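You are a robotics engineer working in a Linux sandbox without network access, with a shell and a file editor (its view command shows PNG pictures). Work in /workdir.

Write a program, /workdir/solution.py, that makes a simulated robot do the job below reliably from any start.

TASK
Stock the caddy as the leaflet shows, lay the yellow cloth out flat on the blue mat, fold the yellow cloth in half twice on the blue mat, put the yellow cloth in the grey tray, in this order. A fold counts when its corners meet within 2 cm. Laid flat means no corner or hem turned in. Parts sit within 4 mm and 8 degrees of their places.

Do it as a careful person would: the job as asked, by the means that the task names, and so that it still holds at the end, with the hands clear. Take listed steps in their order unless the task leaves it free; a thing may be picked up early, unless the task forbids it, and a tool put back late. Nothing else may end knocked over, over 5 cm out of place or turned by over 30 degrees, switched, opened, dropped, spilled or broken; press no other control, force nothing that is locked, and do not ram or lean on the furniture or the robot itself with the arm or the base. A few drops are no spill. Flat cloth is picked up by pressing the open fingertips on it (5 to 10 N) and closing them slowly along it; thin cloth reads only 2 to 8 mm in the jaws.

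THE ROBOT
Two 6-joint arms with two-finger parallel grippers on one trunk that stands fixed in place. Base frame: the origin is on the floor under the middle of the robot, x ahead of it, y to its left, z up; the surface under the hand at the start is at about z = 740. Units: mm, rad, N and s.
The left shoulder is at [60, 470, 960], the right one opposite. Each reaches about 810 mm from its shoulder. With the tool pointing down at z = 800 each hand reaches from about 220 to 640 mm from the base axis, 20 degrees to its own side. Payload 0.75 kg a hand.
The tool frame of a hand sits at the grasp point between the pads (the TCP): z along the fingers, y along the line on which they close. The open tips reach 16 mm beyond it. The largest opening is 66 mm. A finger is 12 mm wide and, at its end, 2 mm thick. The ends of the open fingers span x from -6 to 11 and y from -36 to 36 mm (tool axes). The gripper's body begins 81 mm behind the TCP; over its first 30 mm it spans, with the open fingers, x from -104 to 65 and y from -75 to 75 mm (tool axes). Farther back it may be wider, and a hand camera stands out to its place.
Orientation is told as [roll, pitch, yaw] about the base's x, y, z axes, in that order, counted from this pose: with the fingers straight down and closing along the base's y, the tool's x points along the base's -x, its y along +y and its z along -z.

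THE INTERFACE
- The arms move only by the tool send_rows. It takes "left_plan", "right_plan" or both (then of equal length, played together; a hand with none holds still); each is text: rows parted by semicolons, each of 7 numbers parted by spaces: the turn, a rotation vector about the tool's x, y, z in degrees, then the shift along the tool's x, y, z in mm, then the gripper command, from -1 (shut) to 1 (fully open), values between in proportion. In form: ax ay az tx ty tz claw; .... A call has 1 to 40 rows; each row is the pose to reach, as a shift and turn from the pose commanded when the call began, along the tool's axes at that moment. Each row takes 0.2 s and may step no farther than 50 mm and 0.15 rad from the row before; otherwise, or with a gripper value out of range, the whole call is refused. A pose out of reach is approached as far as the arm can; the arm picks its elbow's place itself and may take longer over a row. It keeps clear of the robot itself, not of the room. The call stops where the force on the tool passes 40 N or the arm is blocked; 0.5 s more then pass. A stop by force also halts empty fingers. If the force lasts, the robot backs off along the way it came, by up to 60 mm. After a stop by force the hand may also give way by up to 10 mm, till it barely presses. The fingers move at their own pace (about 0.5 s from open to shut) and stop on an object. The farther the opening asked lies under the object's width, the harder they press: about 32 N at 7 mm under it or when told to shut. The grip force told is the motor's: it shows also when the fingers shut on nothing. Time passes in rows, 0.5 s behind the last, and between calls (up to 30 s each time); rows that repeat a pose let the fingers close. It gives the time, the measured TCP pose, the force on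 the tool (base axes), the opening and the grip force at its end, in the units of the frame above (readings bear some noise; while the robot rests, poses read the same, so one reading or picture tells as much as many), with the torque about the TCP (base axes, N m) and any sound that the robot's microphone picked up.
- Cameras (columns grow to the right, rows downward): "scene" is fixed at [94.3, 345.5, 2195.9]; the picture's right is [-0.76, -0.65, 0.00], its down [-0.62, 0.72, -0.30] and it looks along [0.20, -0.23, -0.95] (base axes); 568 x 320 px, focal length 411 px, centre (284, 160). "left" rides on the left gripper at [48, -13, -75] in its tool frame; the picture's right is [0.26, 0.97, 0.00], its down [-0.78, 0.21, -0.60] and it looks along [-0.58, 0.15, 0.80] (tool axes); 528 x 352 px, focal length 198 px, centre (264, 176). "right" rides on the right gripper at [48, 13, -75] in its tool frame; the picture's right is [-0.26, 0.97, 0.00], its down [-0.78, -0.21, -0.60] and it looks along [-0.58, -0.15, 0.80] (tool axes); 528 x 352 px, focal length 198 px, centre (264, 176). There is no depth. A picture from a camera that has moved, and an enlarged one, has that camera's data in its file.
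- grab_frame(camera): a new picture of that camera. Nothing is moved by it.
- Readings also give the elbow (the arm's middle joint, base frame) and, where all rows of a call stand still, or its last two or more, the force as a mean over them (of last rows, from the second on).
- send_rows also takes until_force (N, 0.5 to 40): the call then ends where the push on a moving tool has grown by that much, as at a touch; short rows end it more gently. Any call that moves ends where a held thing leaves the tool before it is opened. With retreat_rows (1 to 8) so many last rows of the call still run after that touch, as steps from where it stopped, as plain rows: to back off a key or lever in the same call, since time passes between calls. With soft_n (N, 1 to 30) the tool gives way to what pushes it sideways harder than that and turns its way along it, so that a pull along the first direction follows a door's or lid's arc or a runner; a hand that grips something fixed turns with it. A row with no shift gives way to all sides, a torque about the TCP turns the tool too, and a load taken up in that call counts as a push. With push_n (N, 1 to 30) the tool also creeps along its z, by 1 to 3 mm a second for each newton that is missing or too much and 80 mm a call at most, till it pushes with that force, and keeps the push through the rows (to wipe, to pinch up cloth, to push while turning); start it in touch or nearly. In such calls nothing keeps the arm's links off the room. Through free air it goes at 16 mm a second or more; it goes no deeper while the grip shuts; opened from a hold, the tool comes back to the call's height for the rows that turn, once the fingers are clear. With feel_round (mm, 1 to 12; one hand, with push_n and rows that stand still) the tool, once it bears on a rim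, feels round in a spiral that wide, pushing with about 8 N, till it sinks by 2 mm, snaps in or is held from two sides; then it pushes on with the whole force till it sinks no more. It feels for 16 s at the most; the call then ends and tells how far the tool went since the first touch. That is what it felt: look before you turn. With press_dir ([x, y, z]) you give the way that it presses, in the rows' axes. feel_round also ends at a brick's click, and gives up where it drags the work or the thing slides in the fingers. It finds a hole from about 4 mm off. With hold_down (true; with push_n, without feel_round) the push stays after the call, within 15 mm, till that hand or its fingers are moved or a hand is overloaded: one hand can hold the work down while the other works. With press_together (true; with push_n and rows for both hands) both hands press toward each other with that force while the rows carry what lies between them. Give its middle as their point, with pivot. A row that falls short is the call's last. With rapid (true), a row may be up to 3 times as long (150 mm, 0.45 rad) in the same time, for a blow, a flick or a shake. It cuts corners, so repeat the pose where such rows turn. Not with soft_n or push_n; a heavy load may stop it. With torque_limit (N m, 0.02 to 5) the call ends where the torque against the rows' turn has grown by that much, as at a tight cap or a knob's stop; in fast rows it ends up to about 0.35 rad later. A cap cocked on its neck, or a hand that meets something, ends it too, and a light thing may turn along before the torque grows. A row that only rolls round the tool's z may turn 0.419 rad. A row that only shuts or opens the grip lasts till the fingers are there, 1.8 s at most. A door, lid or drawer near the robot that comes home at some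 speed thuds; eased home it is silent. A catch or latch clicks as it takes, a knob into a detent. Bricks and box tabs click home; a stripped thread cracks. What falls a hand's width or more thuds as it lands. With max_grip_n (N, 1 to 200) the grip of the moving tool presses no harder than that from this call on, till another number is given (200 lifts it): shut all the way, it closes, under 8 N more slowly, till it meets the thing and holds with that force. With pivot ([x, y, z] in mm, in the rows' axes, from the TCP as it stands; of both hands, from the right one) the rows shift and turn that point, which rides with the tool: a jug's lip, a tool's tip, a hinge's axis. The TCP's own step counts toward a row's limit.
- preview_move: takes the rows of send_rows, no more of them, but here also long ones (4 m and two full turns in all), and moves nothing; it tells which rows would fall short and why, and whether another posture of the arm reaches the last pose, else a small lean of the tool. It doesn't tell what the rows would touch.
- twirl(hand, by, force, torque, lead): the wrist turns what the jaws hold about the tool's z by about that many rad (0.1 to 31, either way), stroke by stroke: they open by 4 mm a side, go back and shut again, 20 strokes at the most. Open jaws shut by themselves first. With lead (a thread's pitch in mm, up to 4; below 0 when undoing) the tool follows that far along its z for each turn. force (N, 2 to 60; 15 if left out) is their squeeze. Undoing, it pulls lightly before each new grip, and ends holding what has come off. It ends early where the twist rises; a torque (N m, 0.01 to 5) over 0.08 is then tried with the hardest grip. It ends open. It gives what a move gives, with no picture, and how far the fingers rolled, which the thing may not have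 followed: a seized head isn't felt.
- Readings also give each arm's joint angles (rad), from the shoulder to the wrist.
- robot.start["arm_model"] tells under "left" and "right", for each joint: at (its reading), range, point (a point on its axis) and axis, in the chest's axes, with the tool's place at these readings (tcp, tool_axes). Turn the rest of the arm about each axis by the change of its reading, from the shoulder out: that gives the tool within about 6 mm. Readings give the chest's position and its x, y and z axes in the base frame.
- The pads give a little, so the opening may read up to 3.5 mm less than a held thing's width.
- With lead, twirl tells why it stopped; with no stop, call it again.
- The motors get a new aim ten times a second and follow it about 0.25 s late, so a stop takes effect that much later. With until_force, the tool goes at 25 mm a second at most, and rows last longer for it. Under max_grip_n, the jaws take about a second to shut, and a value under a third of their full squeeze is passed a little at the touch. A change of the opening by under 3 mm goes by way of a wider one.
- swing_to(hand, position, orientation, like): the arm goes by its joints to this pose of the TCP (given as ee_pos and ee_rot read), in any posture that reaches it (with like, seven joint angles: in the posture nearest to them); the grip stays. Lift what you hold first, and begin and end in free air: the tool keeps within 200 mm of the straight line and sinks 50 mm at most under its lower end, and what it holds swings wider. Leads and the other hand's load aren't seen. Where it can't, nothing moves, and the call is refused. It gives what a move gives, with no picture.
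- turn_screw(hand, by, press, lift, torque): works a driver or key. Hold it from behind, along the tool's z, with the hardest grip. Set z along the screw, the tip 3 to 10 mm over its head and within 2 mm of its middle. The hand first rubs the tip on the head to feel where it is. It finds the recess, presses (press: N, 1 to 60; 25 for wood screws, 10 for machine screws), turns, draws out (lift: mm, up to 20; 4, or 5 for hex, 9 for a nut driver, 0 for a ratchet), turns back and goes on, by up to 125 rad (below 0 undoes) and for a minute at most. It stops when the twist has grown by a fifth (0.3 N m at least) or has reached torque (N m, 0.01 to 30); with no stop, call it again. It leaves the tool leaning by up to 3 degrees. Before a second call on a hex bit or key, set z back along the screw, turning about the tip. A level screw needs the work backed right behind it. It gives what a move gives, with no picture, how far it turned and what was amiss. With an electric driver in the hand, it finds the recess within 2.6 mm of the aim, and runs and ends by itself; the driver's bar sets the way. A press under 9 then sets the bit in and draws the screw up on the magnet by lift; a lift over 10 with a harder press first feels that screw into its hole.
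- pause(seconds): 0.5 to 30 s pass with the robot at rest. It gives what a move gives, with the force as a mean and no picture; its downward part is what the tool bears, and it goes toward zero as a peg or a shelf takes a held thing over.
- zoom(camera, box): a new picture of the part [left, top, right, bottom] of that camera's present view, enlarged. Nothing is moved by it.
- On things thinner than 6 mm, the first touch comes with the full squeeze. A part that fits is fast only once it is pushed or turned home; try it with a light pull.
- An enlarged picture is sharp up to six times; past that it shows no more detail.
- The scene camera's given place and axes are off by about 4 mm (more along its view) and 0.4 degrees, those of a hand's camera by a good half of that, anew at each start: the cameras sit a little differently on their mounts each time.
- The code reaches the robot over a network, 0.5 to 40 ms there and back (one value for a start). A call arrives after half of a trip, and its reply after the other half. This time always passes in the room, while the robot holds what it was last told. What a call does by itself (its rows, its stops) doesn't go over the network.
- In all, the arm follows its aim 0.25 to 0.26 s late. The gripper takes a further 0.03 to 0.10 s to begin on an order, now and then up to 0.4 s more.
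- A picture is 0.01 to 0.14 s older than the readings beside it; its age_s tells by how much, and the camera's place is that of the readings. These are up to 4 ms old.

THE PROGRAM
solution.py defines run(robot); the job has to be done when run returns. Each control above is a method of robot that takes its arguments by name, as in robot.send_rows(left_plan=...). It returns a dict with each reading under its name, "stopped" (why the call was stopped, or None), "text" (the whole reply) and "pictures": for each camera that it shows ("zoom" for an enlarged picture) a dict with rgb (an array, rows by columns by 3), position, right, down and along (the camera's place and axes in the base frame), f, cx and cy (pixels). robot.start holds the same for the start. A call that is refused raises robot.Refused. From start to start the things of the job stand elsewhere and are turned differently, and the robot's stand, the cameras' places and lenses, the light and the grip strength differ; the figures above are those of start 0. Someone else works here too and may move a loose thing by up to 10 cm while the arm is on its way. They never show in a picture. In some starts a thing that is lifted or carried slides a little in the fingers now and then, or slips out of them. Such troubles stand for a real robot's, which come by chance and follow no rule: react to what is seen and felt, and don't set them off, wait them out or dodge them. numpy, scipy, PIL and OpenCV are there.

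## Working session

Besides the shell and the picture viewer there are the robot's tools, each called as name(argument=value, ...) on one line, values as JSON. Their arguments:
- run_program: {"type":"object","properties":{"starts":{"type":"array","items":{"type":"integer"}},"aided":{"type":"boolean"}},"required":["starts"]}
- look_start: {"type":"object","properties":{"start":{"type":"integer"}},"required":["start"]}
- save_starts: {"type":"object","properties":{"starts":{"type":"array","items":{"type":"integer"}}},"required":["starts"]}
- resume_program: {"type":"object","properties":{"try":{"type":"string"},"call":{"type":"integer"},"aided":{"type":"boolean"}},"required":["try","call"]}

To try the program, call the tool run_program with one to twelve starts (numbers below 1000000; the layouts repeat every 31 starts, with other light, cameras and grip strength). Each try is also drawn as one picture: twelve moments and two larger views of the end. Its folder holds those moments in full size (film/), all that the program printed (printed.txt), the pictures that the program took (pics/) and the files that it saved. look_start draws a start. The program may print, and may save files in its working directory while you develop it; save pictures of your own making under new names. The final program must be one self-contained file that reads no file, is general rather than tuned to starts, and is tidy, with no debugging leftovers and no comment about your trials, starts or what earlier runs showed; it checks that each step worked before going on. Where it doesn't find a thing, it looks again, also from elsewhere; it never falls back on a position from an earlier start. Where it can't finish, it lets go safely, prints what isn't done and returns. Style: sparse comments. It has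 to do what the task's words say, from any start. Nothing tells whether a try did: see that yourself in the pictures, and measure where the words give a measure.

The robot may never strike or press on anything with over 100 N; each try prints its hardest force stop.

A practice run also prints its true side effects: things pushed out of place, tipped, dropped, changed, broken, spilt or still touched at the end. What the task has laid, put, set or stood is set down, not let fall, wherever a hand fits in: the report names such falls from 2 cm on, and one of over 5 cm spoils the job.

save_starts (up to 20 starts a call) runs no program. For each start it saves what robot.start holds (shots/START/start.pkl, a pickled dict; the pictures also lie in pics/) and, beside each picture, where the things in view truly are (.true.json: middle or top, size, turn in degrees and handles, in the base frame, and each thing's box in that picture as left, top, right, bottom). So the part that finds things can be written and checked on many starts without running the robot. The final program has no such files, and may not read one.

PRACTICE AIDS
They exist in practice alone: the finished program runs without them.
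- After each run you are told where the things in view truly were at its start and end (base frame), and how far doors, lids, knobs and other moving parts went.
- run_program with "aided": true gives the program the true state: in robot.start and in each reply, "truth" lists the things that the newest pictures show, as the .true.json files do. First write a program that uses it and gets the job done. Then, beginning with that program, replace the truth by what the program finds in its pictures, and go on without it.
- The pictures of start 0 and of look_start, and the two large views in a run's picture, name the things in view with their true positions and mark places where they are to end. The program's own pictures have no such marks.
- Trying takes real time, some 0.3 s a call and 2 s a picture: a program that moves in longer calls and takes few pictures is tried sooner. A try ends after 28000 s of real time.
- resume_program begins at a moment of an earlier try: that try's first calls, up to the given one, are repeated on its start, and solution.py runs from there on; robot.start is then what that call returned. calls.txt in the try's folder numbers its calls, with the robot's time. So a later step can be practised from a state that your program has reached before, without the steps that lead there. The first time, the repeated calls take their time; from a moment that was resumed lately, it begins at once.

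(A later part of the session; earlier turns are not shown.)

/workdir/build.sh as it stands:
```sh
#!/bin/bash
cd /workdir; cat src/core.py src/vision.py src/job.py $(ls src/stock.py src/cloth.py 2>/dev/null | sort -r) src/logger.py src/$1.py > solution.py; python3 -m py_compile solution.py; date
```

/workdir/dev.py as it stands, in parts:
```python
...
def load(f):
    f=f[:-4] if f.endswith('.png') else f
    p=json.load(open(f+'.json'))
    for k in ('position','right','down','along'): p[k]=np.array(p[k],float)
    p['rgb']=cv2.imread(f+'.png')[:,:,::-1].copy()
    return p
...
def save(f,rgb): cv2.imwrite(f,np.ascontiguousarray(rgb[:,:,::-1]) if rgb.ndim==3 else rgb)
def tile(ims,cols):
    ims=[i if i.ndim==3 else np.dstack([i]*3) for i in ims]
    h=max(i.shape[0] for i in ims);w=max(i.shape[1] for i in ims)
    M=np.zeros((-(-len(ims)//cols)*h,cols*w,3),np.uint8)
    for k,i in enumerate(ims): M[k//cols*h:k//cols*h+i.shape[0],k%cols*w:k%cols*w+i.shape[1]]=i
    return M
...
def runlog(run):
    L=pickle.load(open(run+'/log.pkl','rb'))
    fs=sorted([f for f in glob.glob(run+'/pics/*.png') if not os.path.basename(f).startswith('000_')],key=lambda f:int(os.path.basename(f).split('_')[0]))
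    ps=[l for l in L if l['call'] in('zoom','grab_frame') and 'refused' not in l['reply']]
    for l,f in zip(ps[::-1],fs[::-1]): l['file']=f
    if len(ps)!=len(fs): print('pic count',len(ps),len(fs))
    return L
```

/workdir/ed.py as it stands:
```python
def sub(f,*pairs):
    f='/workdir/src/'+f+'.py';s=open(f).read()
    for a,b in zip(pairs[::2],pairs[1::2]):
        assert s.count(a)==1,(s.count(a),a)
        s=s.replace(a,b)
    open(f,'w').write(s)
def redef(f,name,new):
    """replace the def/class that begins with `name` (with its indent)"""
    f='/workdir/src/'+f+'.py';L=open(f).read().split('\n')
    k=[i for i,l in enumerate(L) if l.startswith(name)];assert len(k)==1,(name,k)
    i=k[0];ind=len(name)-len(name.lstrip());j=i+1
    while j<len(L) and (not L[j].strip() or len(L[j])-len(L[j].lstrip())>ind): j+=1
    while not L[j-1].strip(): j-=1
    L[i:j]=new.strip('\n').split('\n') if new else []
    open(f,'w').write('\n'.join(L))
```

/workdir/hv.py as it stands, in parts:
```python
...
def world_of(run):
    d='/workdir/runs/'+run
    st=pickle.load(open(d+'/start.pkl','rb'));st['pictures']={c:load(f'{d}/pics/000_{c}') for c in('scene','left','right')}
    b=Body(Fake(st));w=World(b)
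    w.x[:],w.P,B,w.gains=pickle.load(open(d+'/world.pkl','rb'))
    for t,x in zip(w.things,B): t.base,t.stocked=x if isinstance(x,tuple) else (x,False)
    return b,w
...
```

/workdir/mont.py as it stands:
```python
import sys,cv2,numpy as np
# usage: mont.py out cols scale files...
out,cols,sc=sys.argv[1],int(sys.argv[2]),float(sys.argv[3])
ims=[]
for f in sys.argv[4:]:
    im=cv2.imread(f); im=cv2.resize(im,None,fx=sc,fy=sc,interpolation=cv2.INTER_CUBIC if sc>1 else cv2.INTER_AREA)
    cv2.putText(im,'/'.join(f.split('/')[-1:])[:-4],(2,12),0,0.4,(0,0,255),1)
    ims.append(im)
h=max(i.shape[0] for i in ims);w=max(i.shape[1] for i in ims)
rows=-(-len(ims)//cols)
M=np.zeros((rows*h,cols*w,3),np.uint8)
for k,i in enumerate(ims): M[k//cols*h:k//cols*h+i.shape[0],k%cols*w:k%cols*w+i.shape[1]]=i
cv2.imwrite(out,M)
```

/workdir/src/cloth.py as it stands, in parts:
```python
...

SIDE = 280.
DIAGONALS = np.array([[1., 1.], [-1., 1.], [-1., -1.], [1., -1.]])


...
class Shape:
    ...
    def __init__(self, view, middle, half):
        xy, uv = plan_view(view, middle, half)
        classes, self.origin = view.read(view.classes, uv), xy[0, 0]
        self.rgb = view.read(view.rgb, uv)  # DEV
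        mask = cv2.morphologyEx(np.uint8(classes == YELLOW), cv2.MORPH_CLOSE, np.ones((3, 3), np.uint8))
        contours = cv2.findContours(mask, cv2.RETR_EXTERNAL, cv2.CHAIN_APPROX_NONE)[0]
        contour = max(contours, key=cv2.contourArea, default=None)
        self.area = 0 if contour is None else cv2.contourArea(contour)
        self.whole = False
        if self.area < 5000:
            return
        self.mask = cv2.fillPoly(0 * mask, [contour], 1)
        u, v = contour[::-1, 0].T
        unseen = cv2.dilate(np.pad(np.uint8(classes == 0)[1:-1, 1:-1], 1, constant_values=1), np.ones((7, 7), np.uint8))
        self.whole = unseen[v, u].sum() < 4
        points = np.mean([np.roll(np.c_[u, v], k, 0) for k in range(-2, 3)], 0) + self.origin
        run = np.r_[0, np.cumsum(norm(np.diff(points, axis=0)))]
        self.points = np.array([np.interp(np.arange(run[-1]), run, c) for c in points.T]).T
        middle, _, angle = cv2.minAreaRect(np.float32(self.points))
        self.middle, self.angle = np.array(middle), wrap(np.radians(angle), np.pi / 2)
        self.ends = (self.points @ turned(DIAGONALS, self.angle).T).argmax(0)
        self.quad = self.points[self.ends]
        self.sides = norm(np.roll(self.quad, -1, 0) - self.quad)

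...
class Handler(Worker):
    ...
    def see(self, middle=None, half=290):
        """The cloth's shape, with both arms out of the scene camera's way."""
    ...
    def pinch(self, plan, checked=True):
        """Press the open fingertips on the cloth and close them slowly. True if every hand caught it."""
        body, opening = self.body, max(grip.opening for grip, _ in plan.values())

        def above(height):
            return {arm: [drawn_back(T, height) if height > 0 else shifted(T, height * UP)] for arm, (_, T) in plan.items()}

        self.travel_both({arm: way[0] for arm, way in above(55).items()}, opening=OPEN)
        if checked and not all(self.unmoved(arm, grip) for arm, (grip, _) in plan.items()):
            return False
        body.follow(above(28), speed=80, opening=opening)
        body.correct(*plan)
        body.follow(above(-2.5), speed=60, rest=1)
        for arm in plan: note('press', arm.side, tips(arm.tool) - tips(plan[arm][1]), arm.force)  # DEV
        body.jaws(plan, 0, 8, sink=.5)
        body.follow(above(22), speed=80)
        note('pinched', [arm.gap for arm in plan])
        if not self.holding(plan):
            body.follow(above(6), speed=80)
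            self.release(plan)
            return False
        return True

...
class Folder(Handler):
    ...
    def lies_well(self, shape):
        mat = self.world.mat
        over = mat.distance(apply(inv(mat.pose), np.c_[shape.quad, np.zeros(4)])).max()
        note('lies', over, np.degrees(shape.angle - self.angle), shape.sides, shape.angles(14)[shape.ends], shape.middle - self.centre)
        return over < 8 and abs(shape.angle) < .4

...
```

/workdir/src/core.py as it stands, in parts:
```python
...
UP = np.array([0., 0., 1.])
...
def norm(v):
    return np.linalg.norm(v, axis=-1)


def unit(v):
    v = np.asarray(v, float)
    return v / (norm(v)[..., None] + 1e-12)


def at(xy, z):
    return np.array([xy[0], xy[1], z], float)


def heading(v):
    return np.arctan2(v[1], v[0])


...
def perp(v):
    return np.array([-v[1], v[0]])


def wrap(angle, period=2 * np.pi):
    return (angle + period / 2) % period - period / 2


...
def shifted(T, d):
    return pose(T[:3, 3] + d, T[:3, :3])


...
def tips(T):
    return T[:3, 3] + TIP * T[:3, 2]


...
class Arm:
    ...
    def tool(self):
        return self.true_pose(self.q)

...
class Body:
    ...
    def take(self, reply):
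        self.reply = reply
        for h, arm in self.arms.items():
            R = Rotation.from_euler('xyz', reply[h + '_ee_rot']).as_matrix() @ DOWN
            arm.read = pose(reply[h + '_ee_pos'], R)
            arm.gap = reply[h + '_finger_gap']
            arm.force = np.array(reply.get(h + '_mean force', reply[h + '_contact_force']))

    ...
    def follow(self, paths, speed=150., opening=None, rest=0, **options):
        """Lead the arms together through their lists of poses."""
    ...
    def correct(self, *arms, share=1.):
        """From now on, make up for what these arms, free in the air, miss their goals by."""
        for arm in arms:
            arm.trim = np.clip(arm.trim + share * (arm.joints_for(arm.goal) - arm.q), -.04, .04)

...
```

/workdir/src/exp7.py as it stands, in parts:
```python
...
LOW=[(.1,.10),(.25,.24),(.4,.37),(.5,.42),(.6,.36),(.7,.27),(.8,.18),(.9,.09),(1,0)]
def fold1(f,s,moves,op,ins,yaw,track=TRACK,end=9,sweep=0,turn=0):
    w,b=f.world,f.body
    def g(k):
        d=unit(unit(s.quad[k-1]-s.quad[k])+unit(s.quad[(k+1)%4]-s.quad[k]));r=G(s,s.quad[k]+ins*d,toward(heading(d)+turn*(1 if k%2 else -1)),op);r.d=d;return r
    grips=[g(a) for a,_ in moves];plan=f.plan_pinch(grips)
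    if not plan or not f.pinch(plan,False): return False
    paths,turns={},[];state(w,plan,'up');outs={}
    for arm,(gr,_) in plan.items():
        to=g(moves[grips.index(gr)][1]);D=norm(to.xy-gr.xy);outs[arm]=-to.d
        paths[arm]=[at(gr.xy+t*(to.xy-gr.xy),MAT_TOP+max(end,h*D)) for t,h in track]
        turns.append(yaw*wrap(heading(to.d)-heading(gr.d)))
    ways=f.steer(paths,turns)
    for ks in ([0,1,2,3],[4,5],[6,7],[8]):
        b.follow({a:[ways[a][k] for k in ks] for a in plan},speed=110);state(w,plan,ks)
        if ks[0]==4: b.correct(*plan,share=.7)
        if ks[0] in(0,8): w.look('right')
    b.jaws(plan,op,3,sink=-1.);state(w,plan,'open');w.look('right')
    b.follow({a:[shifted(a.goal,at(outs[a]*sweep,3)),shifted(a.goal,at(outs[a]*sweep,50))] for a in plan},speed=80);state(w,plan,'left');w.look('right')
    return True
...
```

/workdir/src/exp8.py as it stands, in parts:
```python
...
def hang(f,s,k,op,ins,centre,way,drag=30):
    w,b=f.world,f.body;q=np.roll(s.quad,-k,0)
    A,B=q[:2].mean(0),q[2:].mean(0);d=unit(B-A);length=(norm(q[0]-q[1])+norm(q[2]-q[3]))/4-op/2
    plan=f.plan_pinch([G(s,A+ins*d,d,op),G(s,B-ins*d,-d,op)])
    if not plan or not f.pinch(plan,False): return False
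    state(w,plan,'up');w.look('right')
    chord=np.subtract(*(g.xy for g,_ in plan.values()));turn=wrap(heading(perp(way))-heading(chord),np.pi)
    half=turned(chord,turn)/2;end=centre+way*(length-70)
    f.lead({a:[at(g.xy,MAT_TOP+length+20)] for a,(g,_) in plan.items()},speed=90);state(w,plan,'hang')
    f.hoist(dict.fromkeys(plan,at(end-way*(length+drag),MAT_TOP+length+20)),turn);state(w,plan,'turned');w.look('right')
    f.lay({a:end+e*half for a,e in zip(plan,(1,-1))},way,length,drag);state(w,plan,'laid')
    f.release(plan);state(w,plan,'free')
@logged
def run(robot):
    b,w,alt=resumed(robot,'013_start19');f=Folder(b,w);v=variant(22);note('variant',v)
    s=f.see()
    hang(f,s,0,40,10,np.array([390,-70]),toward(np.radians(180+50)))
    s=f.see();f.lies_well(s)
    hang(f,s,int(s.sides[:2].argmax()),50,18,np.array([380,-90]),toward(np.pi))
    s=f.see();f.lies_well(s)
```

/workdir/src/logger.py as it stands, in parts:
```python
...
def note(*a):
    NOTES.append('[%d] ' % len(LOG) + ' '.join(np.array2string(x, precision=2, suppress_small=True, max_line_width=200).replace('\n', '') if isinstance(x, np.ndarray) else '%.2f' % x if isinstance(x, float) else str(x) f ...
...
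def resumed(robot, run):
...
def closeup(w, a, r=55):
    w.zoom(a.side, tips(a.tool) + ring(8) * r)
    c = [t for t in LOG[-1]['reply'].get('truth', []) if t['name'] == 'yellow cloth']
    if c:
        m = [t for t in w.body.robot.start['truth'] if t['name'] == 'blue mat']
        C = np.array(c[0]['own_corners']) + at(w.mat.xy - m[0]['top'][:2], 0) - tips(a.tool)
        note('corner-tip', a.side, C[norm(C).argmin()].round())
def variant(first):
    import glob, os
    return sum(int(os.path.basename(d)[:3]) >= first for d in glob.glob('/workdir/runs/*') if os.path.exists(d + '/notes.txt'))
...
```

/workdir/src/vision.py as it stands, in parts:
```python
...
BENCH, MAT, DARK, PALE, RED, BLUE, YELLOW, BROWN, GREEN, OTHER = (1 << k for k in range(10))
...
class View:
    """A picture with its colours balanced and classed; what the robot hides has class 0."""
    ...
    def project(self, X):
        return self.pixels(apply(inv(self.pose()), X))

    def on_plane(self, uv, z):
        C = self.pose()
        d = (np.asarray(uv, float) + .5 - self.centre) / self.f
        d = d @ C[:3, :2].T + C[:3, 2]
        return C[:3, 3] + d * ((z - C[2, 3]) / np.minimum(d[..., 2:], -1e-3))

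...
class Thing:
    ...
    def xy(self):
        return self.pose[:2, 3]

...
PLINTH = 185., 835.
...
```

View /workdir/v/a.png

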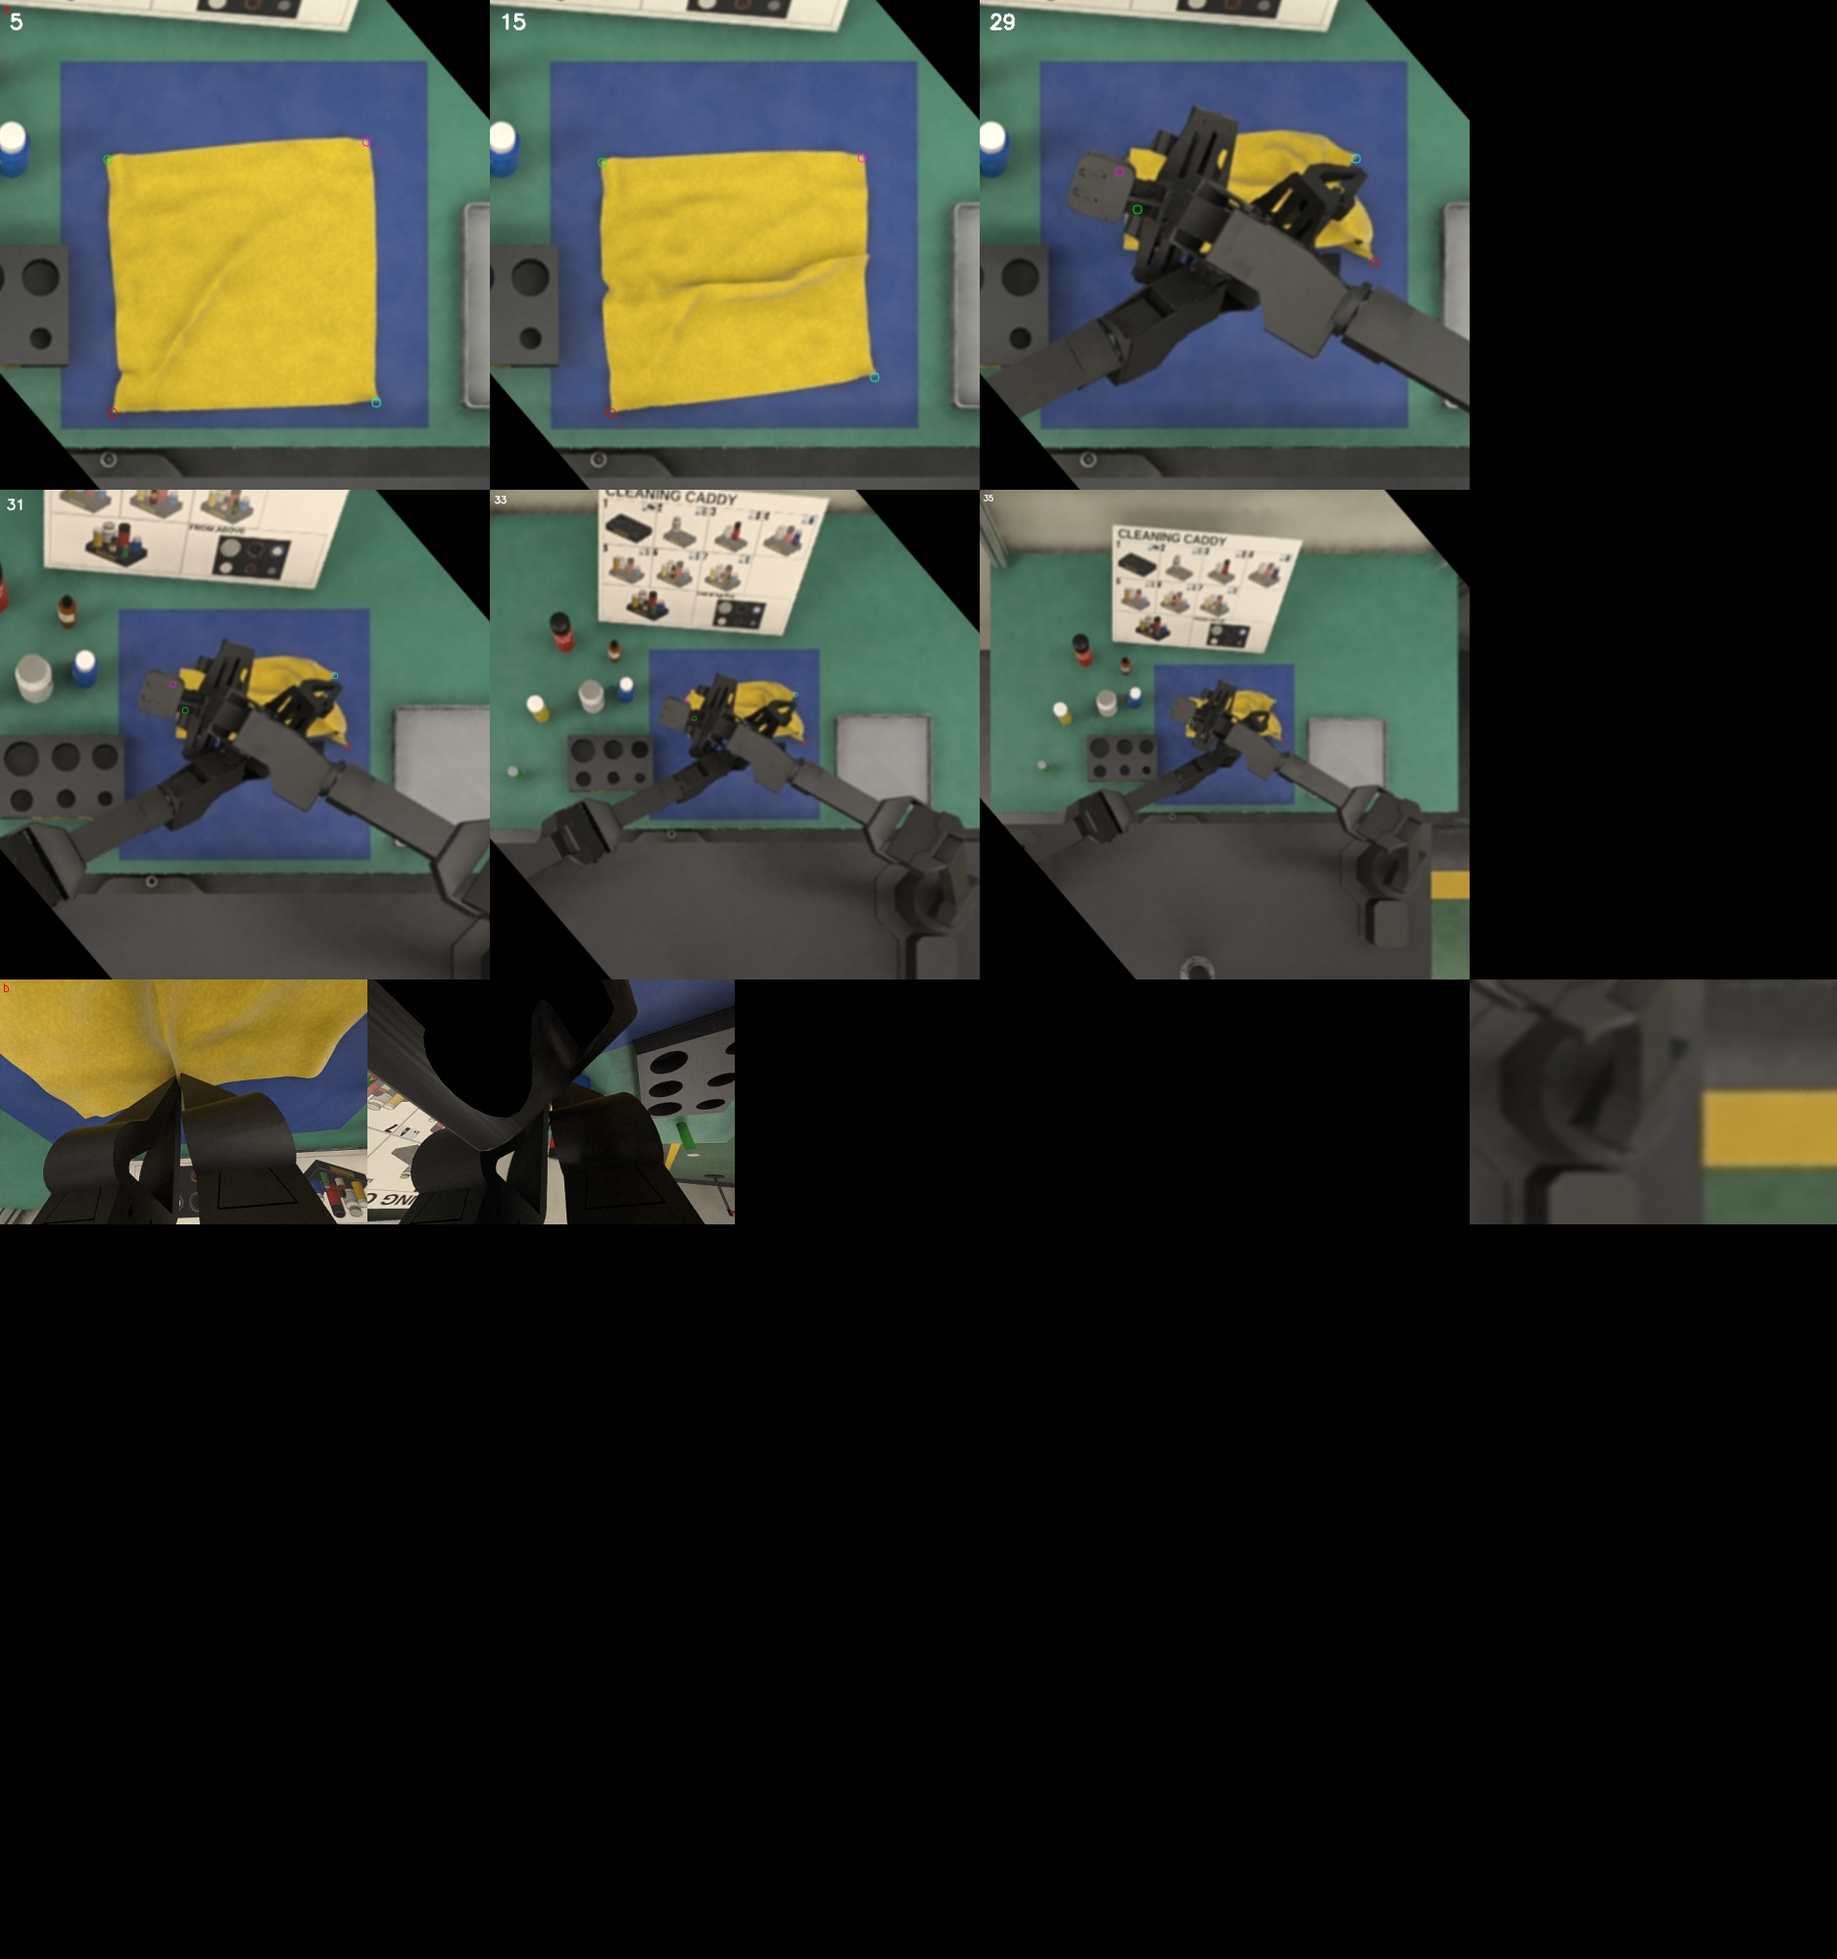

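```bash
cd /workdir && python3 - <<'E'
from ed import *
sub('exp8',"turn=wrap(heading(perp(way))-heading(chord),np.pi)","turn=wrap(heading(perp(way)*np.sign(perp(way)[1]))-heading(chord))")
sub('cloth',"""        body.follow(above(-2.5), speed=60, rest=1)
        for arm in plan: note('press', arm.side, tips(arm.tool) - tips(plan[arm][1]), arm.force)  # DEV
""","""        for h in (10,6,3,1,-1,-3,-5):
            body.follow(above(h), speed=60, rest=1)
            note('press', h, *[v for arm in plan for v in (arm.side, tips(arm.tool) - tips(plan[arm][1]), arm.force)])
        for arm in plan: closeup(self.world, arm)
""")
sub('cloth',"        mask = cv2.morphologyEx(np.uint8(classes == YELLOW), cv2.MORPH_CLOSE, np.ones((3, 3), np.uint8))","        mask = np.uint8((classes == YELLOW) & (xy[..., 0] > PLINTH[0] - 40))\n        mask = cv2.morphologyEx(mask, cv2.MORPH_CLOSE, np.ones((3, 3), np.uint8))")
E
./build.sh exp8
cat > ex.sh <<'E'
#!/bin/bash
# ex.sh runs... : notes + tops + hand pictures
cd /workdir
for r in "$@"; do grep -v -e '^\[5\] cloth' -e real -e lies runs/$r*/notes.txt; done
python3 - "$@" <<'P'
from dev import *
import sys
rows=[]
for r in sys.argv[1:]:
    d=glob.glob('runs/'+r+'*')[0];ims=[]
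    for k,l in enumerate(runlog(d)):
        f=d+'/top_%03d.png'%(k+1)
        if os.path.exists(f):
            if k<6: continue
            t=cv2.imread(f)[:,:,::-1]
            m=(t[...,0].astype(int)-t[...,2]>90);y,x=[int(np.clip(np.median(c),h,len(t)-h)) for c,h in zip(np.nonzero(m),(150,188))]
            ims.append(cv2.resize(t[y-150:y+150,x-187:x+188],(312,250),interpolation=cv2.INTER_AREA))
        elif 'file' in l: ims.append(cv2.resize(cv2.imread(l['file'])[:,44:-44,::-1],(312,250),interpolation=cv2.INTER_AREA))
        else: continue
        cv2.putText(ims[-1],str(k+1),(3,16),0,.6,(255,255,255),2)
    rows+=ims+[np.zeros((9,9,3),np.uint8)]*(-len(ims)%6)
save('v/a.png',tile(rows,6))
P
E
```

```text
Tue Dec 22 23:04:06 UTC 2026
```

resume_program(try="013_start19", call=101, aided=true)

```text
start 19: the program ran to its end; ended at 325 s after 49 calls; force stops 0; side effects: none; picture: runs/023_start19/film.png
truly, at the start (base frame, mm): cleaning caddy middle [357.0, 193.0, 758.0], turned -90.0 degrees; alcohol dispenser middle [500.0, 233.0, 789.0], turned 21.0 degrees; flux remover can middle [635.0, 296.0, 802.0], turned -80.0 degrees; lacquer bottle middle [515.0, 157.0, 786.0], turned -180.0 degrees; swab tube middle [470.0, 350.0, 792.0], turned -146.0 degrees; flux bottle middle [602.0, 183.0, 790.0], turned -152.0 degrees; solder tube middle [331.0, 401.0, 780.0], turned 126.0 degrees; yellow cloth middle [579.0, -457.0, 755.0], its own corners [[561.0, -506.0, 741.0], [599.0, -540.0, 755.0], [650.0, -356.0, 741.0], [531.0, -438.0, 741.0]], 26% lying open; blue mat top [425.0, -90.0, 742.0], turned -90.0 degrees; clean tray top [358.0, -425.0, 744.0], turned -90.0 degrees; grey tray middle [358.0, -425.0, 750.0], turned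 -90.0 degrees
truly, at the end (base frame, mm): cleaning caddy middle [357.0, 193.0, 758.0], turned -90.0 degrees; alcohol dispenser middle [500.0, 233.0, 789.0], turned 21.0 degrees; flux remover can middle [635.0, 296.0, 802.0], turned -80.0 degrees; lacquer bottle middle [515.0, 157.0, 786.0], turned -180.0 degrees; swab tube middle [470.0, 350.0, 792.0], turned -146.0 degrees; flux bottle middle [602.0, 183.0, 790.0], turned -152.0 degrees; solder tube middle [331.0, 401.0, 780.0], turned 126.0 degrees; yellow cloth middle [371.0, -90.0, 748.0], its own corners [[423.0, -38.0, 743.0], [393.0, -30.0, 744.0], [469.0, -32.0, 746.0], [456.0, -24.0, 743.0]], 29% lying open; blue mat top [425.0, -90.0, 742.0], turned -90.0 degrees; clean tray top [358.0, -425.0, 744.0], turned -90.0 degrees; grey tray middle [358.0, -425.0, 750.0], turned -90.0 degrees
```

```bash
cd /workdir && ./ex.sh 023
```

```text
[3] variant 1
[5] plan 1.75 [('left', [382.0, 40.0], 0, 0, 40), ('right', [397.0, -215.0], 1, 0, 40)]
[8] press 10 left [-2.03  1.35  9.89] [0.8 0.  1.7] right [ 0.35 -1.77 11.04] [1.2 0.8 1.9]
[9] press 6 left [-1.82  1.47  5.99] [-2.3  2.9  2. ] right [ 2.06 -0.17  6.94] [-3.7 -2.1  0.9]
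[10] press 3 left [-0.85  0.43  3.36] [-4.   3.   2.2] right [2.82 0.26 4.93] [-0.6 -0.7  1.3]
[11] press 1 left [ 0.15 -0.85  2.72] [-0.3  1.7  2.1] right [3.71 0.81 3.02] [1.2 0.4 2.1]
[12] press -1 left [ 0.35 -1.05  2.52] [-4.8  6.   5.5] right [2.87 0.28 0.82] [0.5 1.1 1.8]
[13] press -3 left [ 0.77 -1.78  2.51] [-2.5  3.1  8.4] right [2.87 0.28 0.62] [-1.5 -1.6  7.4]
[14] press -5 left [ 1.11 -2.08  2.4 ] [-1.6  1.8 10.6] right [3.89 0.68 0.62] [-4.3 -4.3 13.1]
[15] corner-tip left [133.  16.  -0.]
[16] corner-tip right [133.  -6.   5.]
[18] pinched [1.5, 1.9]
[18] up tips [[383, 40, 764], [396, -215, 763]] C [[260, 48, 751], [506, 45, 744], [504, -233, 745], [280, -234, 753]]
[19] steer room [60, 60] apart 44.58 short [0, 0] end [[0, 0, 0], [0, 0, 0]]
[20] hang tips [[382, 43, 874], [397, -214, 875]] C [[356, 50, 749], [373, 33, 749], [394, -238, 771], [364, -228, 762]]
[20] steer room [60, 60] apart 35.38 short [0, 0] end [[-1, 0, 0], [0, 9, -13]]
[21] turned tips [[355, 89, 875], [553, -73, 877]] C [[336, 83, 748], [363, 83, 748], [569, -95, 782], [541, -106, 759]]
[22] steer room [21, 60] apart 35.38 short [0, 0] end [[0, 0, 6], [0, 1, 1]]
[23] laid tips [[264, -22, 751], [460, -190, 747]] C [[315, 58, 743], [344, 63, 743], [545, -129, 745], [528, -131, 743]]
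[25] free tips [[266, -20, 800], [461, -187, 798]] C [[315, 58, 743], [345, 63, 743], [548, -120, 744], [532, -124, 743]]
[27] cloth [[ 315   58  743] [ 345   63  743] [ 548 -120  744] [ 532 -124  743]] 0.48 759.00 area 194.61 [283  30 273  16]
[27] plan 18.94 [('left', [425.0, -42.0], 30, 45, 50), ('right', [373.0, -102.0], -11, 17, 50)]
[30] press 10 left [1.54 5.82 8.68] [-4.7  4.9  2.7] right [-1.85 -0.6   9.08] [-2.2 -3.9  1.4]
[31] press 6 left [2.47 3.26 6.03] [-4.6  4.   1.8] right [-0.67 -1.31  4.27] [-2.9 -3.   1.9]
[32] press 3 left [3.39 1.27 5.83] [-4.8  4.1  3.6] right [1.08 0.46 2.07] [-2.  -3.7  2.9]
[33] press 1 left [3.93 0.66 5.51] [-2.9  4.   5.1] right [1.28 0.46 1.77] [-1.1  0.5  3.1]
[34] press -1 left [ 4.1  -0.52  5.19] [-2.3  3.6  6.4] right [2.55 2.26 1.81] [-0.8 -0.2  9.3]
[35] press -3 left [ 4.2  -0.42  5.2 ] [-2.7  3.8  8.6] right [3.44 3.14 1.64] [-0.8 -1.9 13.6]
[36] press -5 left [ 4.9  -1.94  5.06] [-4.   5.2  9.7] right [4.33 3.66 1.56] [-2.5 -2.2 15. ]
[37] corner-tip left [-77. 103.  -8.]
[38] corner-tip right [155. -30.  -3.]
[40] pinched [2.2, 1.9]
[40] up tips [[418, -39, 775], [373, -99, 772]] C [[320, 32, 743], [353, 39, 743], [525, -92, 744], [513, -114, 743]]
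[41] steer room [60, 60] apart 34.52 short [0, 0] end [[1, -41, 21], [0, 10, -13]]
[42] hang tips [[424, -47, 893], [375, -100, 884]] C [[417, -39, 766], [413, -16, 785], [449, -70, 758], [436, -56, 755]]
[42] steer room [60, 60] apart 34.53 short [0, 0] end [[-1, -45, 7], [1, 10, -10]]
[43] turned tips [[480, -54, 896], [481, -125, 885]] C [[474, -45, 773], [459, -33, 790], [505, -49, 757], [480, -42, 758]]
[44] steer room [31, 51] apart 32.06 short [0, 0] end [[0, -45, 7], [0, 8, -10]]
[45] laid tips [[335, -56, 763], [336, -123, 755]] C [[421, -38, 743], [391, -30, 744], [465, -31, 747], [452, -23, 743]]
[47] free tips [[342, -19, 798], [327, -133, 803]] C [[422, -38, 743], [392, -30, 744], [468, -32, 746], [455, -24, 743]]
[49] cloth [[422 -38 743] [392 -30 744] [468 -32 746] [455 -24 743]] 0.29 775.00 area 150.25 [35 31 76 15]
pic count 11 12
```

View /workdir/v/a.png

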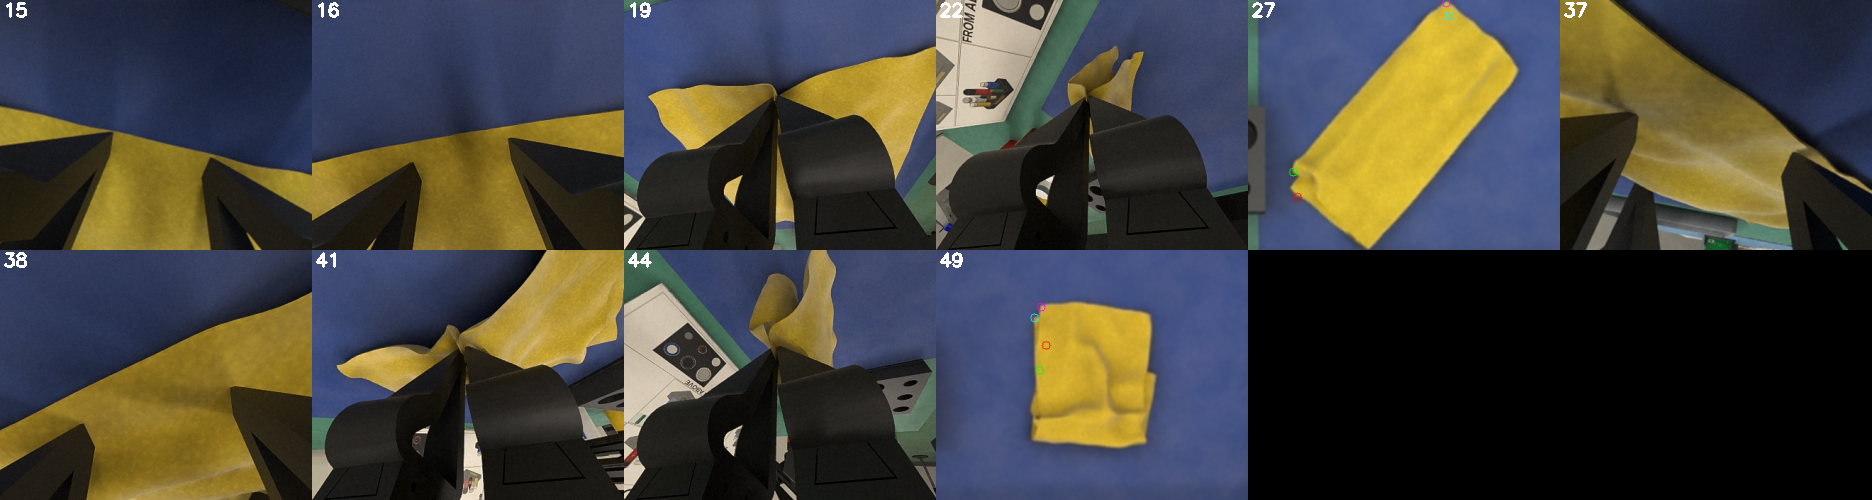

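```bash
cd /workdir
cat > an13.py <<'E'
from hv import *
b,w=world_of('013_start19')
for r in ('020','021'):
    L=runlog(glob.glob('runs/'+r+'*')[0])
    for k in (7,8,9,10,11,12,13):
        rep=L[k-1]['reply'];b.take(rep)
        C=np.array([t for t in rep['truth'] if t['name']=='yellow cloth'][0]['own_corners'])+at(w.mat.xy-[425,-90],0)
        print(r,k,(C[3]-tips(b.right.tool)).round(),(C[0]-tips(b.left.tool)).round(),b.right.gap,b.left.gap)
L=runlog('runs/013_start19');ims=[]
for k,l in enumerate(L[:40]):
    if 'file' in l: print(k+1,l['file'],end='; ')
E
python3 an13.py; python3 mont.py v/a.png 4 .8 $(ls runs/013_start19/pics/*_{left,right}.png | sort | sed -n '1,2p;9,14p')
```

```text
pic count 2 3
020 7 [ -9.  -8. -18.] [-10.   7. -20.] 25.9 25.5
020 8 [-10.  -4.  11.] [-10.   8.  -3.] 25.5 25.5
020 9 [-2.  1. 19.] [-5.  8. -3.] 1.5 0.0
020 10 [-2.  1. 19.] [-12.   3. -21.] 1.5 0.0
020 11 [-2.  1. 19.] [-12.   4.  -6.] 1.5 0.0
020 12 [-16. -10.   8.] [-4.  6. -5.] 39.6 40.0
020 13 [-15. -10. -41.] [-14.   1. -57.] 39.6 40.0
pic count 2 3
021 7 [-13. -12. -18.] [-14.  11. -20.] 34.0 33.7
021 8 [-14.  -8.  12.] [-15.  12.  -2.] 33.7 33.3
021 9 [ 2. -3. 17.] [-10.  14.  13.] 1.9 0.0
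021 10 [ 2. -3. 18.] [-22.   2. -14.] 1.9 0.0
021 11 [ 2. -3. 17.] [-23.   3.   1.] 1.9 0.0
021 12 [-14. -14.  13.] [ 3.  1. 11.] 39.6 40.0
021 13 [-21. -19. -47.] [-22.  -1. -51.] 39.6 40.0
4 runs/013_start19/pics/005_scene.png; 6 runs/013_start19/pics/008_left.png; 8 runs/013_start19/pics/010_left.png; 10 runs/013_start19/pics/013_left.png; 12 runs/013_start19/pics/015_left.png; 14 runs/013_start19/pics/018_left.png; 16 runs/013_start19/pics/020_left.png; 18 runs/013_start19/pics/023_left.png; 19 runs/013_start19/pics/024_zoom.png; 22 runs/013_start19/pics/028_right.png; 24 runs/013_start19/pics/031_right.png; 26 runs/013_start19/pics/033_right.png; 28 runs/013_start19/pics/036_right.png; 30 runs/013_start19/pics/038_zoom.png; 
```

View /workdir/v/a.png

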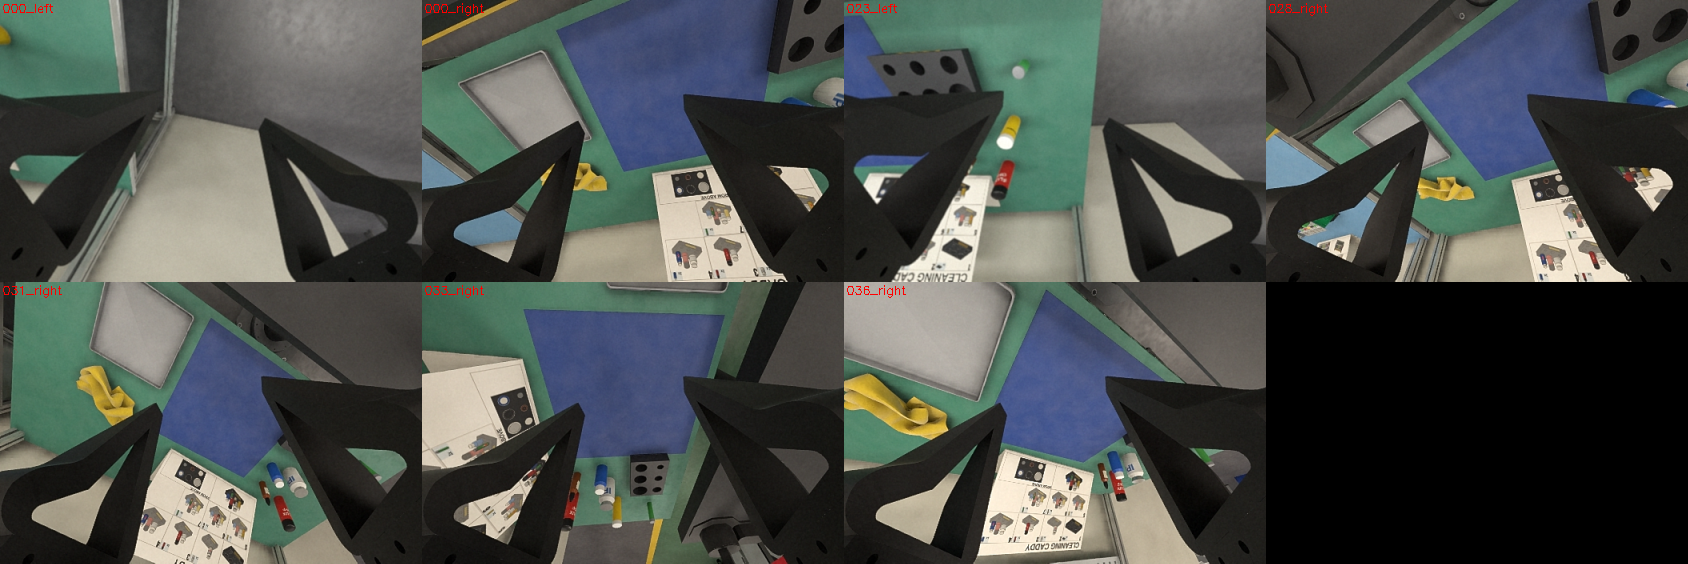

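```bash
cd /workdir && cat > an13.py <<'E'
from hv import *
b,w=world_of('013_start19');L=runlog('runs/013_start19');ims=[]
for k in (4,22,26):
    l=L[k-1];v=View(w,l['args']['camera'],load(l['file']));im=cv2.resize(np.uint8(np.clip(v.rgb*1.8,0,255)),None,fx=1.2,fy=1.2)
    for z,c in zip((740,780,820),((255,0,0),(0,255,0),(255,255,0))):
        for y in range(-500,500,25):
            u=v.project(np.array([180,y,z]))*1.2;cv2.circle(im,(int(u[0]),int(u[1])),1,c,-1)
    ims.append(im)
save('v/a.png',tile(ims,3))
E
python3 an13.py
```

```text
(no output)
```

View /workdir/v/a.png

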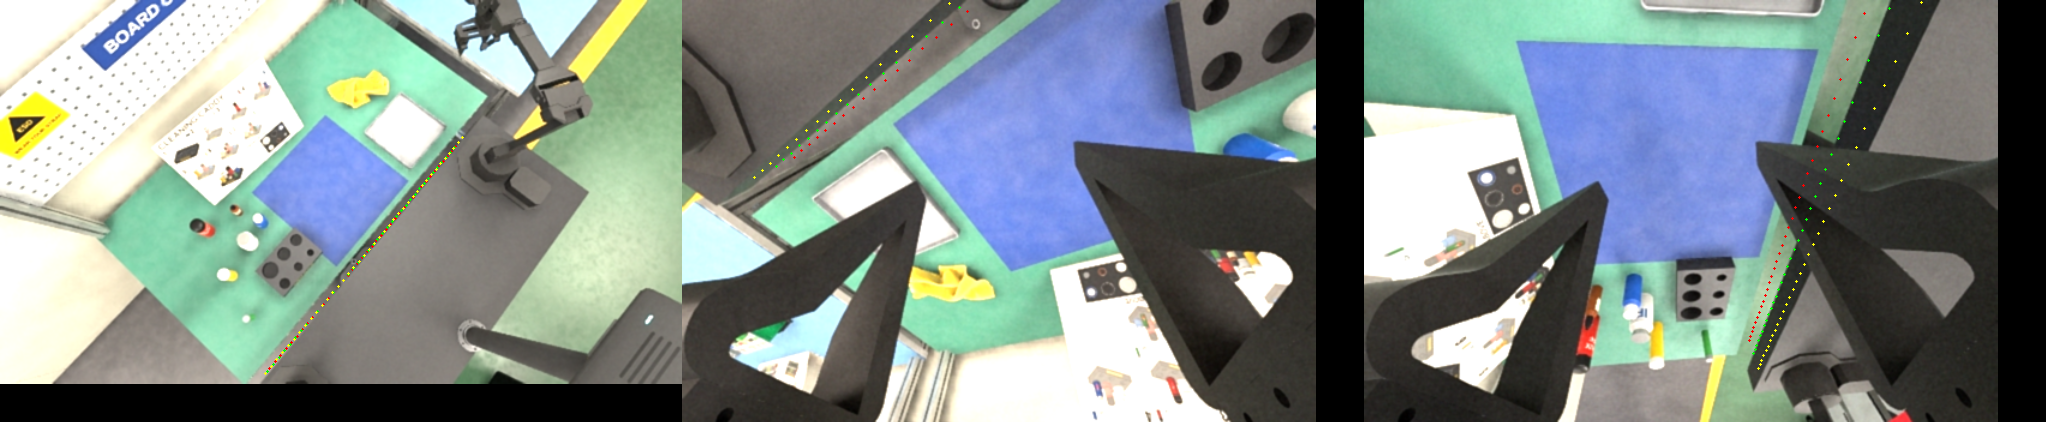

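```bash
cd /workdir && cat > an13.py <<'E'
from hv import *
b,w=world_of('013_start19');L=runlog('runs/013_start19')
for k,uv in ((26,(497,0)),(26,(434,125)),(22,(207,0))):
    l=L[k-1];v=View(w,l['args']['camera'],load(l['file']))
    print([v.on_plane(uv,z)[0].round() for z in (800,820,840)])
E
python3 an13.py; python3 - <<'E'
from ed import *
sub('cloth',"""        for h in (10,6,3,1,-1,-3,-5):
            body.follow(above(h), speed=60, rest=1)
            note('press', h, *[v for arm in plan for v in (arm.side, tips(arm.tool) - tips(plan[arm][1]), arm.force)])
        for arm in plan: closeup(self.world, arm)
""","""        body.follow(above(9), speed=60)
        body.correct(*plan, share=.7)
        body.follow(above(-2), speed=40, rest=1)
        for _ in range(3):
            if min(arm.force[2] for arm in plan) < PRESS - 1:
                body.follow({arm: [shifted(arm.goal, -np.clip((PRESS - arm.force[2]) / 2, 0, 3) * UP)] for arm in plan}, rest=1)
        for arm in plan: note('press', arm.side, tips(arm.tool) - tips(plan[arm][1]), arm.force, arm.tool[2, 3] - arm.goal[2, 3])  # DEV
""","SIDE = 280.\n","SIDE = 280.\nPRESS = 11.\n")
sub('exp7',"def fold1(f,s,moves,op,ins,yaw,track=TRACK,end=9,sweep=0,turn=0):","MID=[(.1,.12),(.25,.27),(.4,.42),(.5,.50),(.6,.44),(.7,.34),(.8,.24),(.9,.135),(1,0)]\ndef fold1(f,s,moves,op,ins,yaw,track=TRACK,end=9,sweep=0,turn=0,held=(14,14)):",
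"to=g(moves[grips.index(gr)][1]);D=norm(to.xy-gr.xy);outs[arm]=-to.d","to=g(moves[grips.index(gr)][1]);outs[arm]=-to.d;way=unit(to.xy-gr.xy);side=unit(to.d+gr.d)\n        gr.xy=gr.xy-ins*gr.d+held[0]*way+held[1]*side;to.xy=to.xy-ins*to.d-held[0]*way+held[1]*side;D=norm(to.xy-gr.xy)")
redef('exp7','def run','''def run(robot):
    b,w,alt=resumed(robot,'013_start19');f=Folder(b,w);v=variant(24);note('variant',v)
    s=f.see()
    fold1(f,s,[(1,0),(2,3)],*[(32,11,-1,MID,10,0,np.pi/2,(13,11)),(26,8,-1,MID,10,12,0,(16,11))][v])
    s=f.see();f.lies_well(s)
''')
E
./build.sh exp7
```

```text
[np.float64(118.0), np.float64(139.0), np.float64(160.0)]
[np.float64(115.0), np.float64(137.0), np.float64(158.0)]
[np.float64(163.0), np.float64(168.0), np.float64(173.0)]
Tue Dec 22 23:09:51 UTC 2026
```

resume_program(try="013_start19", call=101, aided=true)

```text
start 19: the program ran to its end; ended at 270 s after 18 calls; force stops 0; side effects: none; picture: runs/024_start19/film.png
truly, at the start (base frame, mm): cleaning caddy middle [357.0, 193.0, 758.0], turned -90.0 degrees; alcohol dispenser middle [500.0, 233.0, 789.0], turned 21.0 degrees; flux remover can middle [635.0, 296.0, 802.0], turned -80.0 degrees; lacquer bottle middle [515.0, 157.0, 786.0], turned -180.0 degrees; swab tube middle [470.0, 350.0, 792.0], turned -146.0 degrees; flux bottle middle [602.0, 183.0, 790.0], turned -152.0 degrees; solder tube middle [331.0, 401.0, 780.0], turned 126.0 degrees; yellow cloth middle [579.0, -457.0, 755.0], its own corners [[561.0, -506.0, 741.0], [599.0, -540.0, 755.0], [650.0, -356.0, 741.0], [531.0, -438.0, 741.0]], 26% lying open; blue mat top [425.0, -90.0, 742.0], turned -90.0 degrees; clean tray top [358.0, -425.0, 744.0], turned -90.0 degrees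; grey tray middle [358.0, -425.0, 750.0], turned -90.0 degrees
truly, at the end (base frame, mm): cleaning caddy middle [357.0, 193.0, 758.0], turned -90.0 degrees; alcohol dispenser middle [500.0, 233.0, 789.0], turned 21.0 degrees; flux remover can middle [635.0, 296.0, 802.0], turned -80.0 degrees; lacquer bottle middle [515.0, 157.0, 786.0], turned -180.0 degrees; swab tube middle [470.0, 350.0, 792.0], turned -146.0 degrees; flux bottle middle [602.0, 183.0, 790.0], turned -152.0 degrees; solder tube middle [331.0, 401.0, 780.0], turned 126.0 degrees; yellow cloth middle [380.0, -93.0, 744.0], its own corners [[241.0, 42.0, 743.0], [513.0, 49.0, 744.0], [523.0, -225.0, 746.0], [256.0, -235.0, 757.0]], 96% lying open; blue mat top [425.0, -90.0, 742.0], turned -90.0 degrees; clean tray top [358.0, -425.0, 744.0], turned -90.0 degrees; grey tray middle [358.0, -425.0, 750.0], turned -90.0 degrees
```

resume_program(try="013_start19", call=101, aided=true)

```text
start 19: the program ran to its end; ended at 278 s after 23 calls; force stops 0; side effects: none; picture: runs/025_start19/film.png
truly, at the start (base frame, mm): cleaning caddy middle [357.0, 193.0, 758.0], turned -90.0 degrees; alcohol dispenser middle [500.0, 233.0, 789.0], turned 21.0 degrees; flux remover can middle [635.0, 296.0, 802.0], turned -80.0 degrees; lacquer bottle middle [515.0, 157.0, 786.0], turned -180.0 degrees; swab tube middle [470.0, 350.0, 792.0], turned -146.0 degrees; flux bottle middle [602.0, 183.0, 790.0], turned -152.0 degrees; solder tube middle [331.0, 401.0, 780.0], turned 126.0 degrees; yellow cloth middle [579.0, -457.0, 755.0], its own corners [[561.0, -506.0, 741.0], [599.0, -540.0, 755.0], [650.0, -356.0, 741.0], [531.0, -438.0, 741.0]], 26% lying open;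 blue mat top [425.0, -90.0, 742.0], turned -90.0 degrees; clean tray top [358.0, -425.0, 744.0], turned -90.0 degrees; grey tray middle [358.0, -425.0, 750.0], turned -90.0 degrees
truly, at the end (base frame, mm): cleaning caddy middle [357.0, 193.0, 758.0], turned -90.0 degrees; alcohol dispenser middle [500.0, 233.0, 789.0], turned 21.0 degrees; flux remover can middle [635.0, 296.0, 802.0], turned -80.0 degrees; lacquer bottle middle [515.0, 157.0, 786.0], turned -180.0 degrees; swab tube middle [470.0, 350.0, 792.0], turned -146.0 degrees; flux bottle middle [602.0, 183.0, 790.0], turned -152.0 degrees; solder tube middle [331.0, 401.0, 780.0], turned 126.0 degrees; yellow cloth middle [474.0, -80.0, 745.0], its own corners [[489.0, 53.0, 765.0], [528.0, 56.0, 744.0], [526.0, -221.0, 749.0], [510.0, -206.0, 757.0]], 45% lying open; blue mat top [425.0, -90.0, 742.0], turned -90.0 degrees; clean tray top [358.0, -425.0, 744.0], turned -90.0 degrees; grey tray middle [358.0, -425.0, 750.0], turned -90.0 degrees
```

```bash
cd /workdir && ./ex.sh 024 025
```

```text
[3] variant 0
[5] plan 3.39 [('left', [256.0, 40.0], -1, 5, 32), ('right', [268.0, -221.0], 1, 0, 32)]
[11] press left [ 1.78 -5.34  2.34] [ 0.  -0.9 14.6] 6.82
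[11] press right [ 3.08  3.37 -0.3 ] [ 2.  -0.7 12.4] 2.60
[13] pinched [0.0, 1.5]
[18] cloth [[ 240   41  743] [ 512   48  744] [ 522 -225  746] [ 255 -235  757]] 0.96 758.00 area 280.30 [277 272 274 267]
[3] variant 1
[5] plan 1.06 [('left', [254.0, 42.0], 0, 5, 26), ('right', [266.0, -223.0], 2, 0, 26)]
[9] press left [ 1.09 -0.16  2.04] [-0.4  0.1 11.9] 4.05
[9] press right [ 0.65  0.57 -0.1 ] [-1.6 -1.2 10.2] 1.90
[11] pinched [1.5, 1.5]
[11] up tips [[257, 39, 764], [266, -222, 762]] C [[247, 48, 763], [516, 49, 744], [522, -227, 747], [258, -227, 753]]
[11] steer room [38, 49] apart inf short [0, 0] end [[0, -4, -7], [0, 0, 0]]
[12] [0, 1, 2, 3] tips [[382, 39, 858], [396, -212, 859]] C [[368, 39, 856], [516, 48, 744], [522, -226, 748], [390, -215, 848]]
[14] [4, 5] tips [[429, 40, 822], [445, -213, 822]] C [[416, 35, 820], [516, 48, 744], [522, -227, 748], [439, -213, 810]]
[15] [6, 7] tips [[475, 40, 776], [492, -209, 774]] C [[464, 31, 773], [517, 48, 744], [524, -225, 747], [486, -208, 763]]
[16] [8] tips [[496, 41, 751], [515, -205, 751]] C [[487, 30, 749], [527, 49, 745], [525, -225, 748], [505, -205, 745]]
[18] open tips [[497, 44, 748], [518, -209, 751]] C [[483, 38, 745], [524, 53, 745], [525, -224, 749], [509, -208, 757]]
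[20] left tips [[509, 51, 800], [528, -218, 798]] C [[488, 52, 765], [527, 55, 744], [525, -221, 749], [509, -206, 757]]
[23] cloth [[ 488   52  765] [ 527   55  744] [ 525 -221  749] [ 509 -206  757]] 0.45 765.00 area 188.71 [259  44 277  23]
pic count 2 3
pic count 6 7
```

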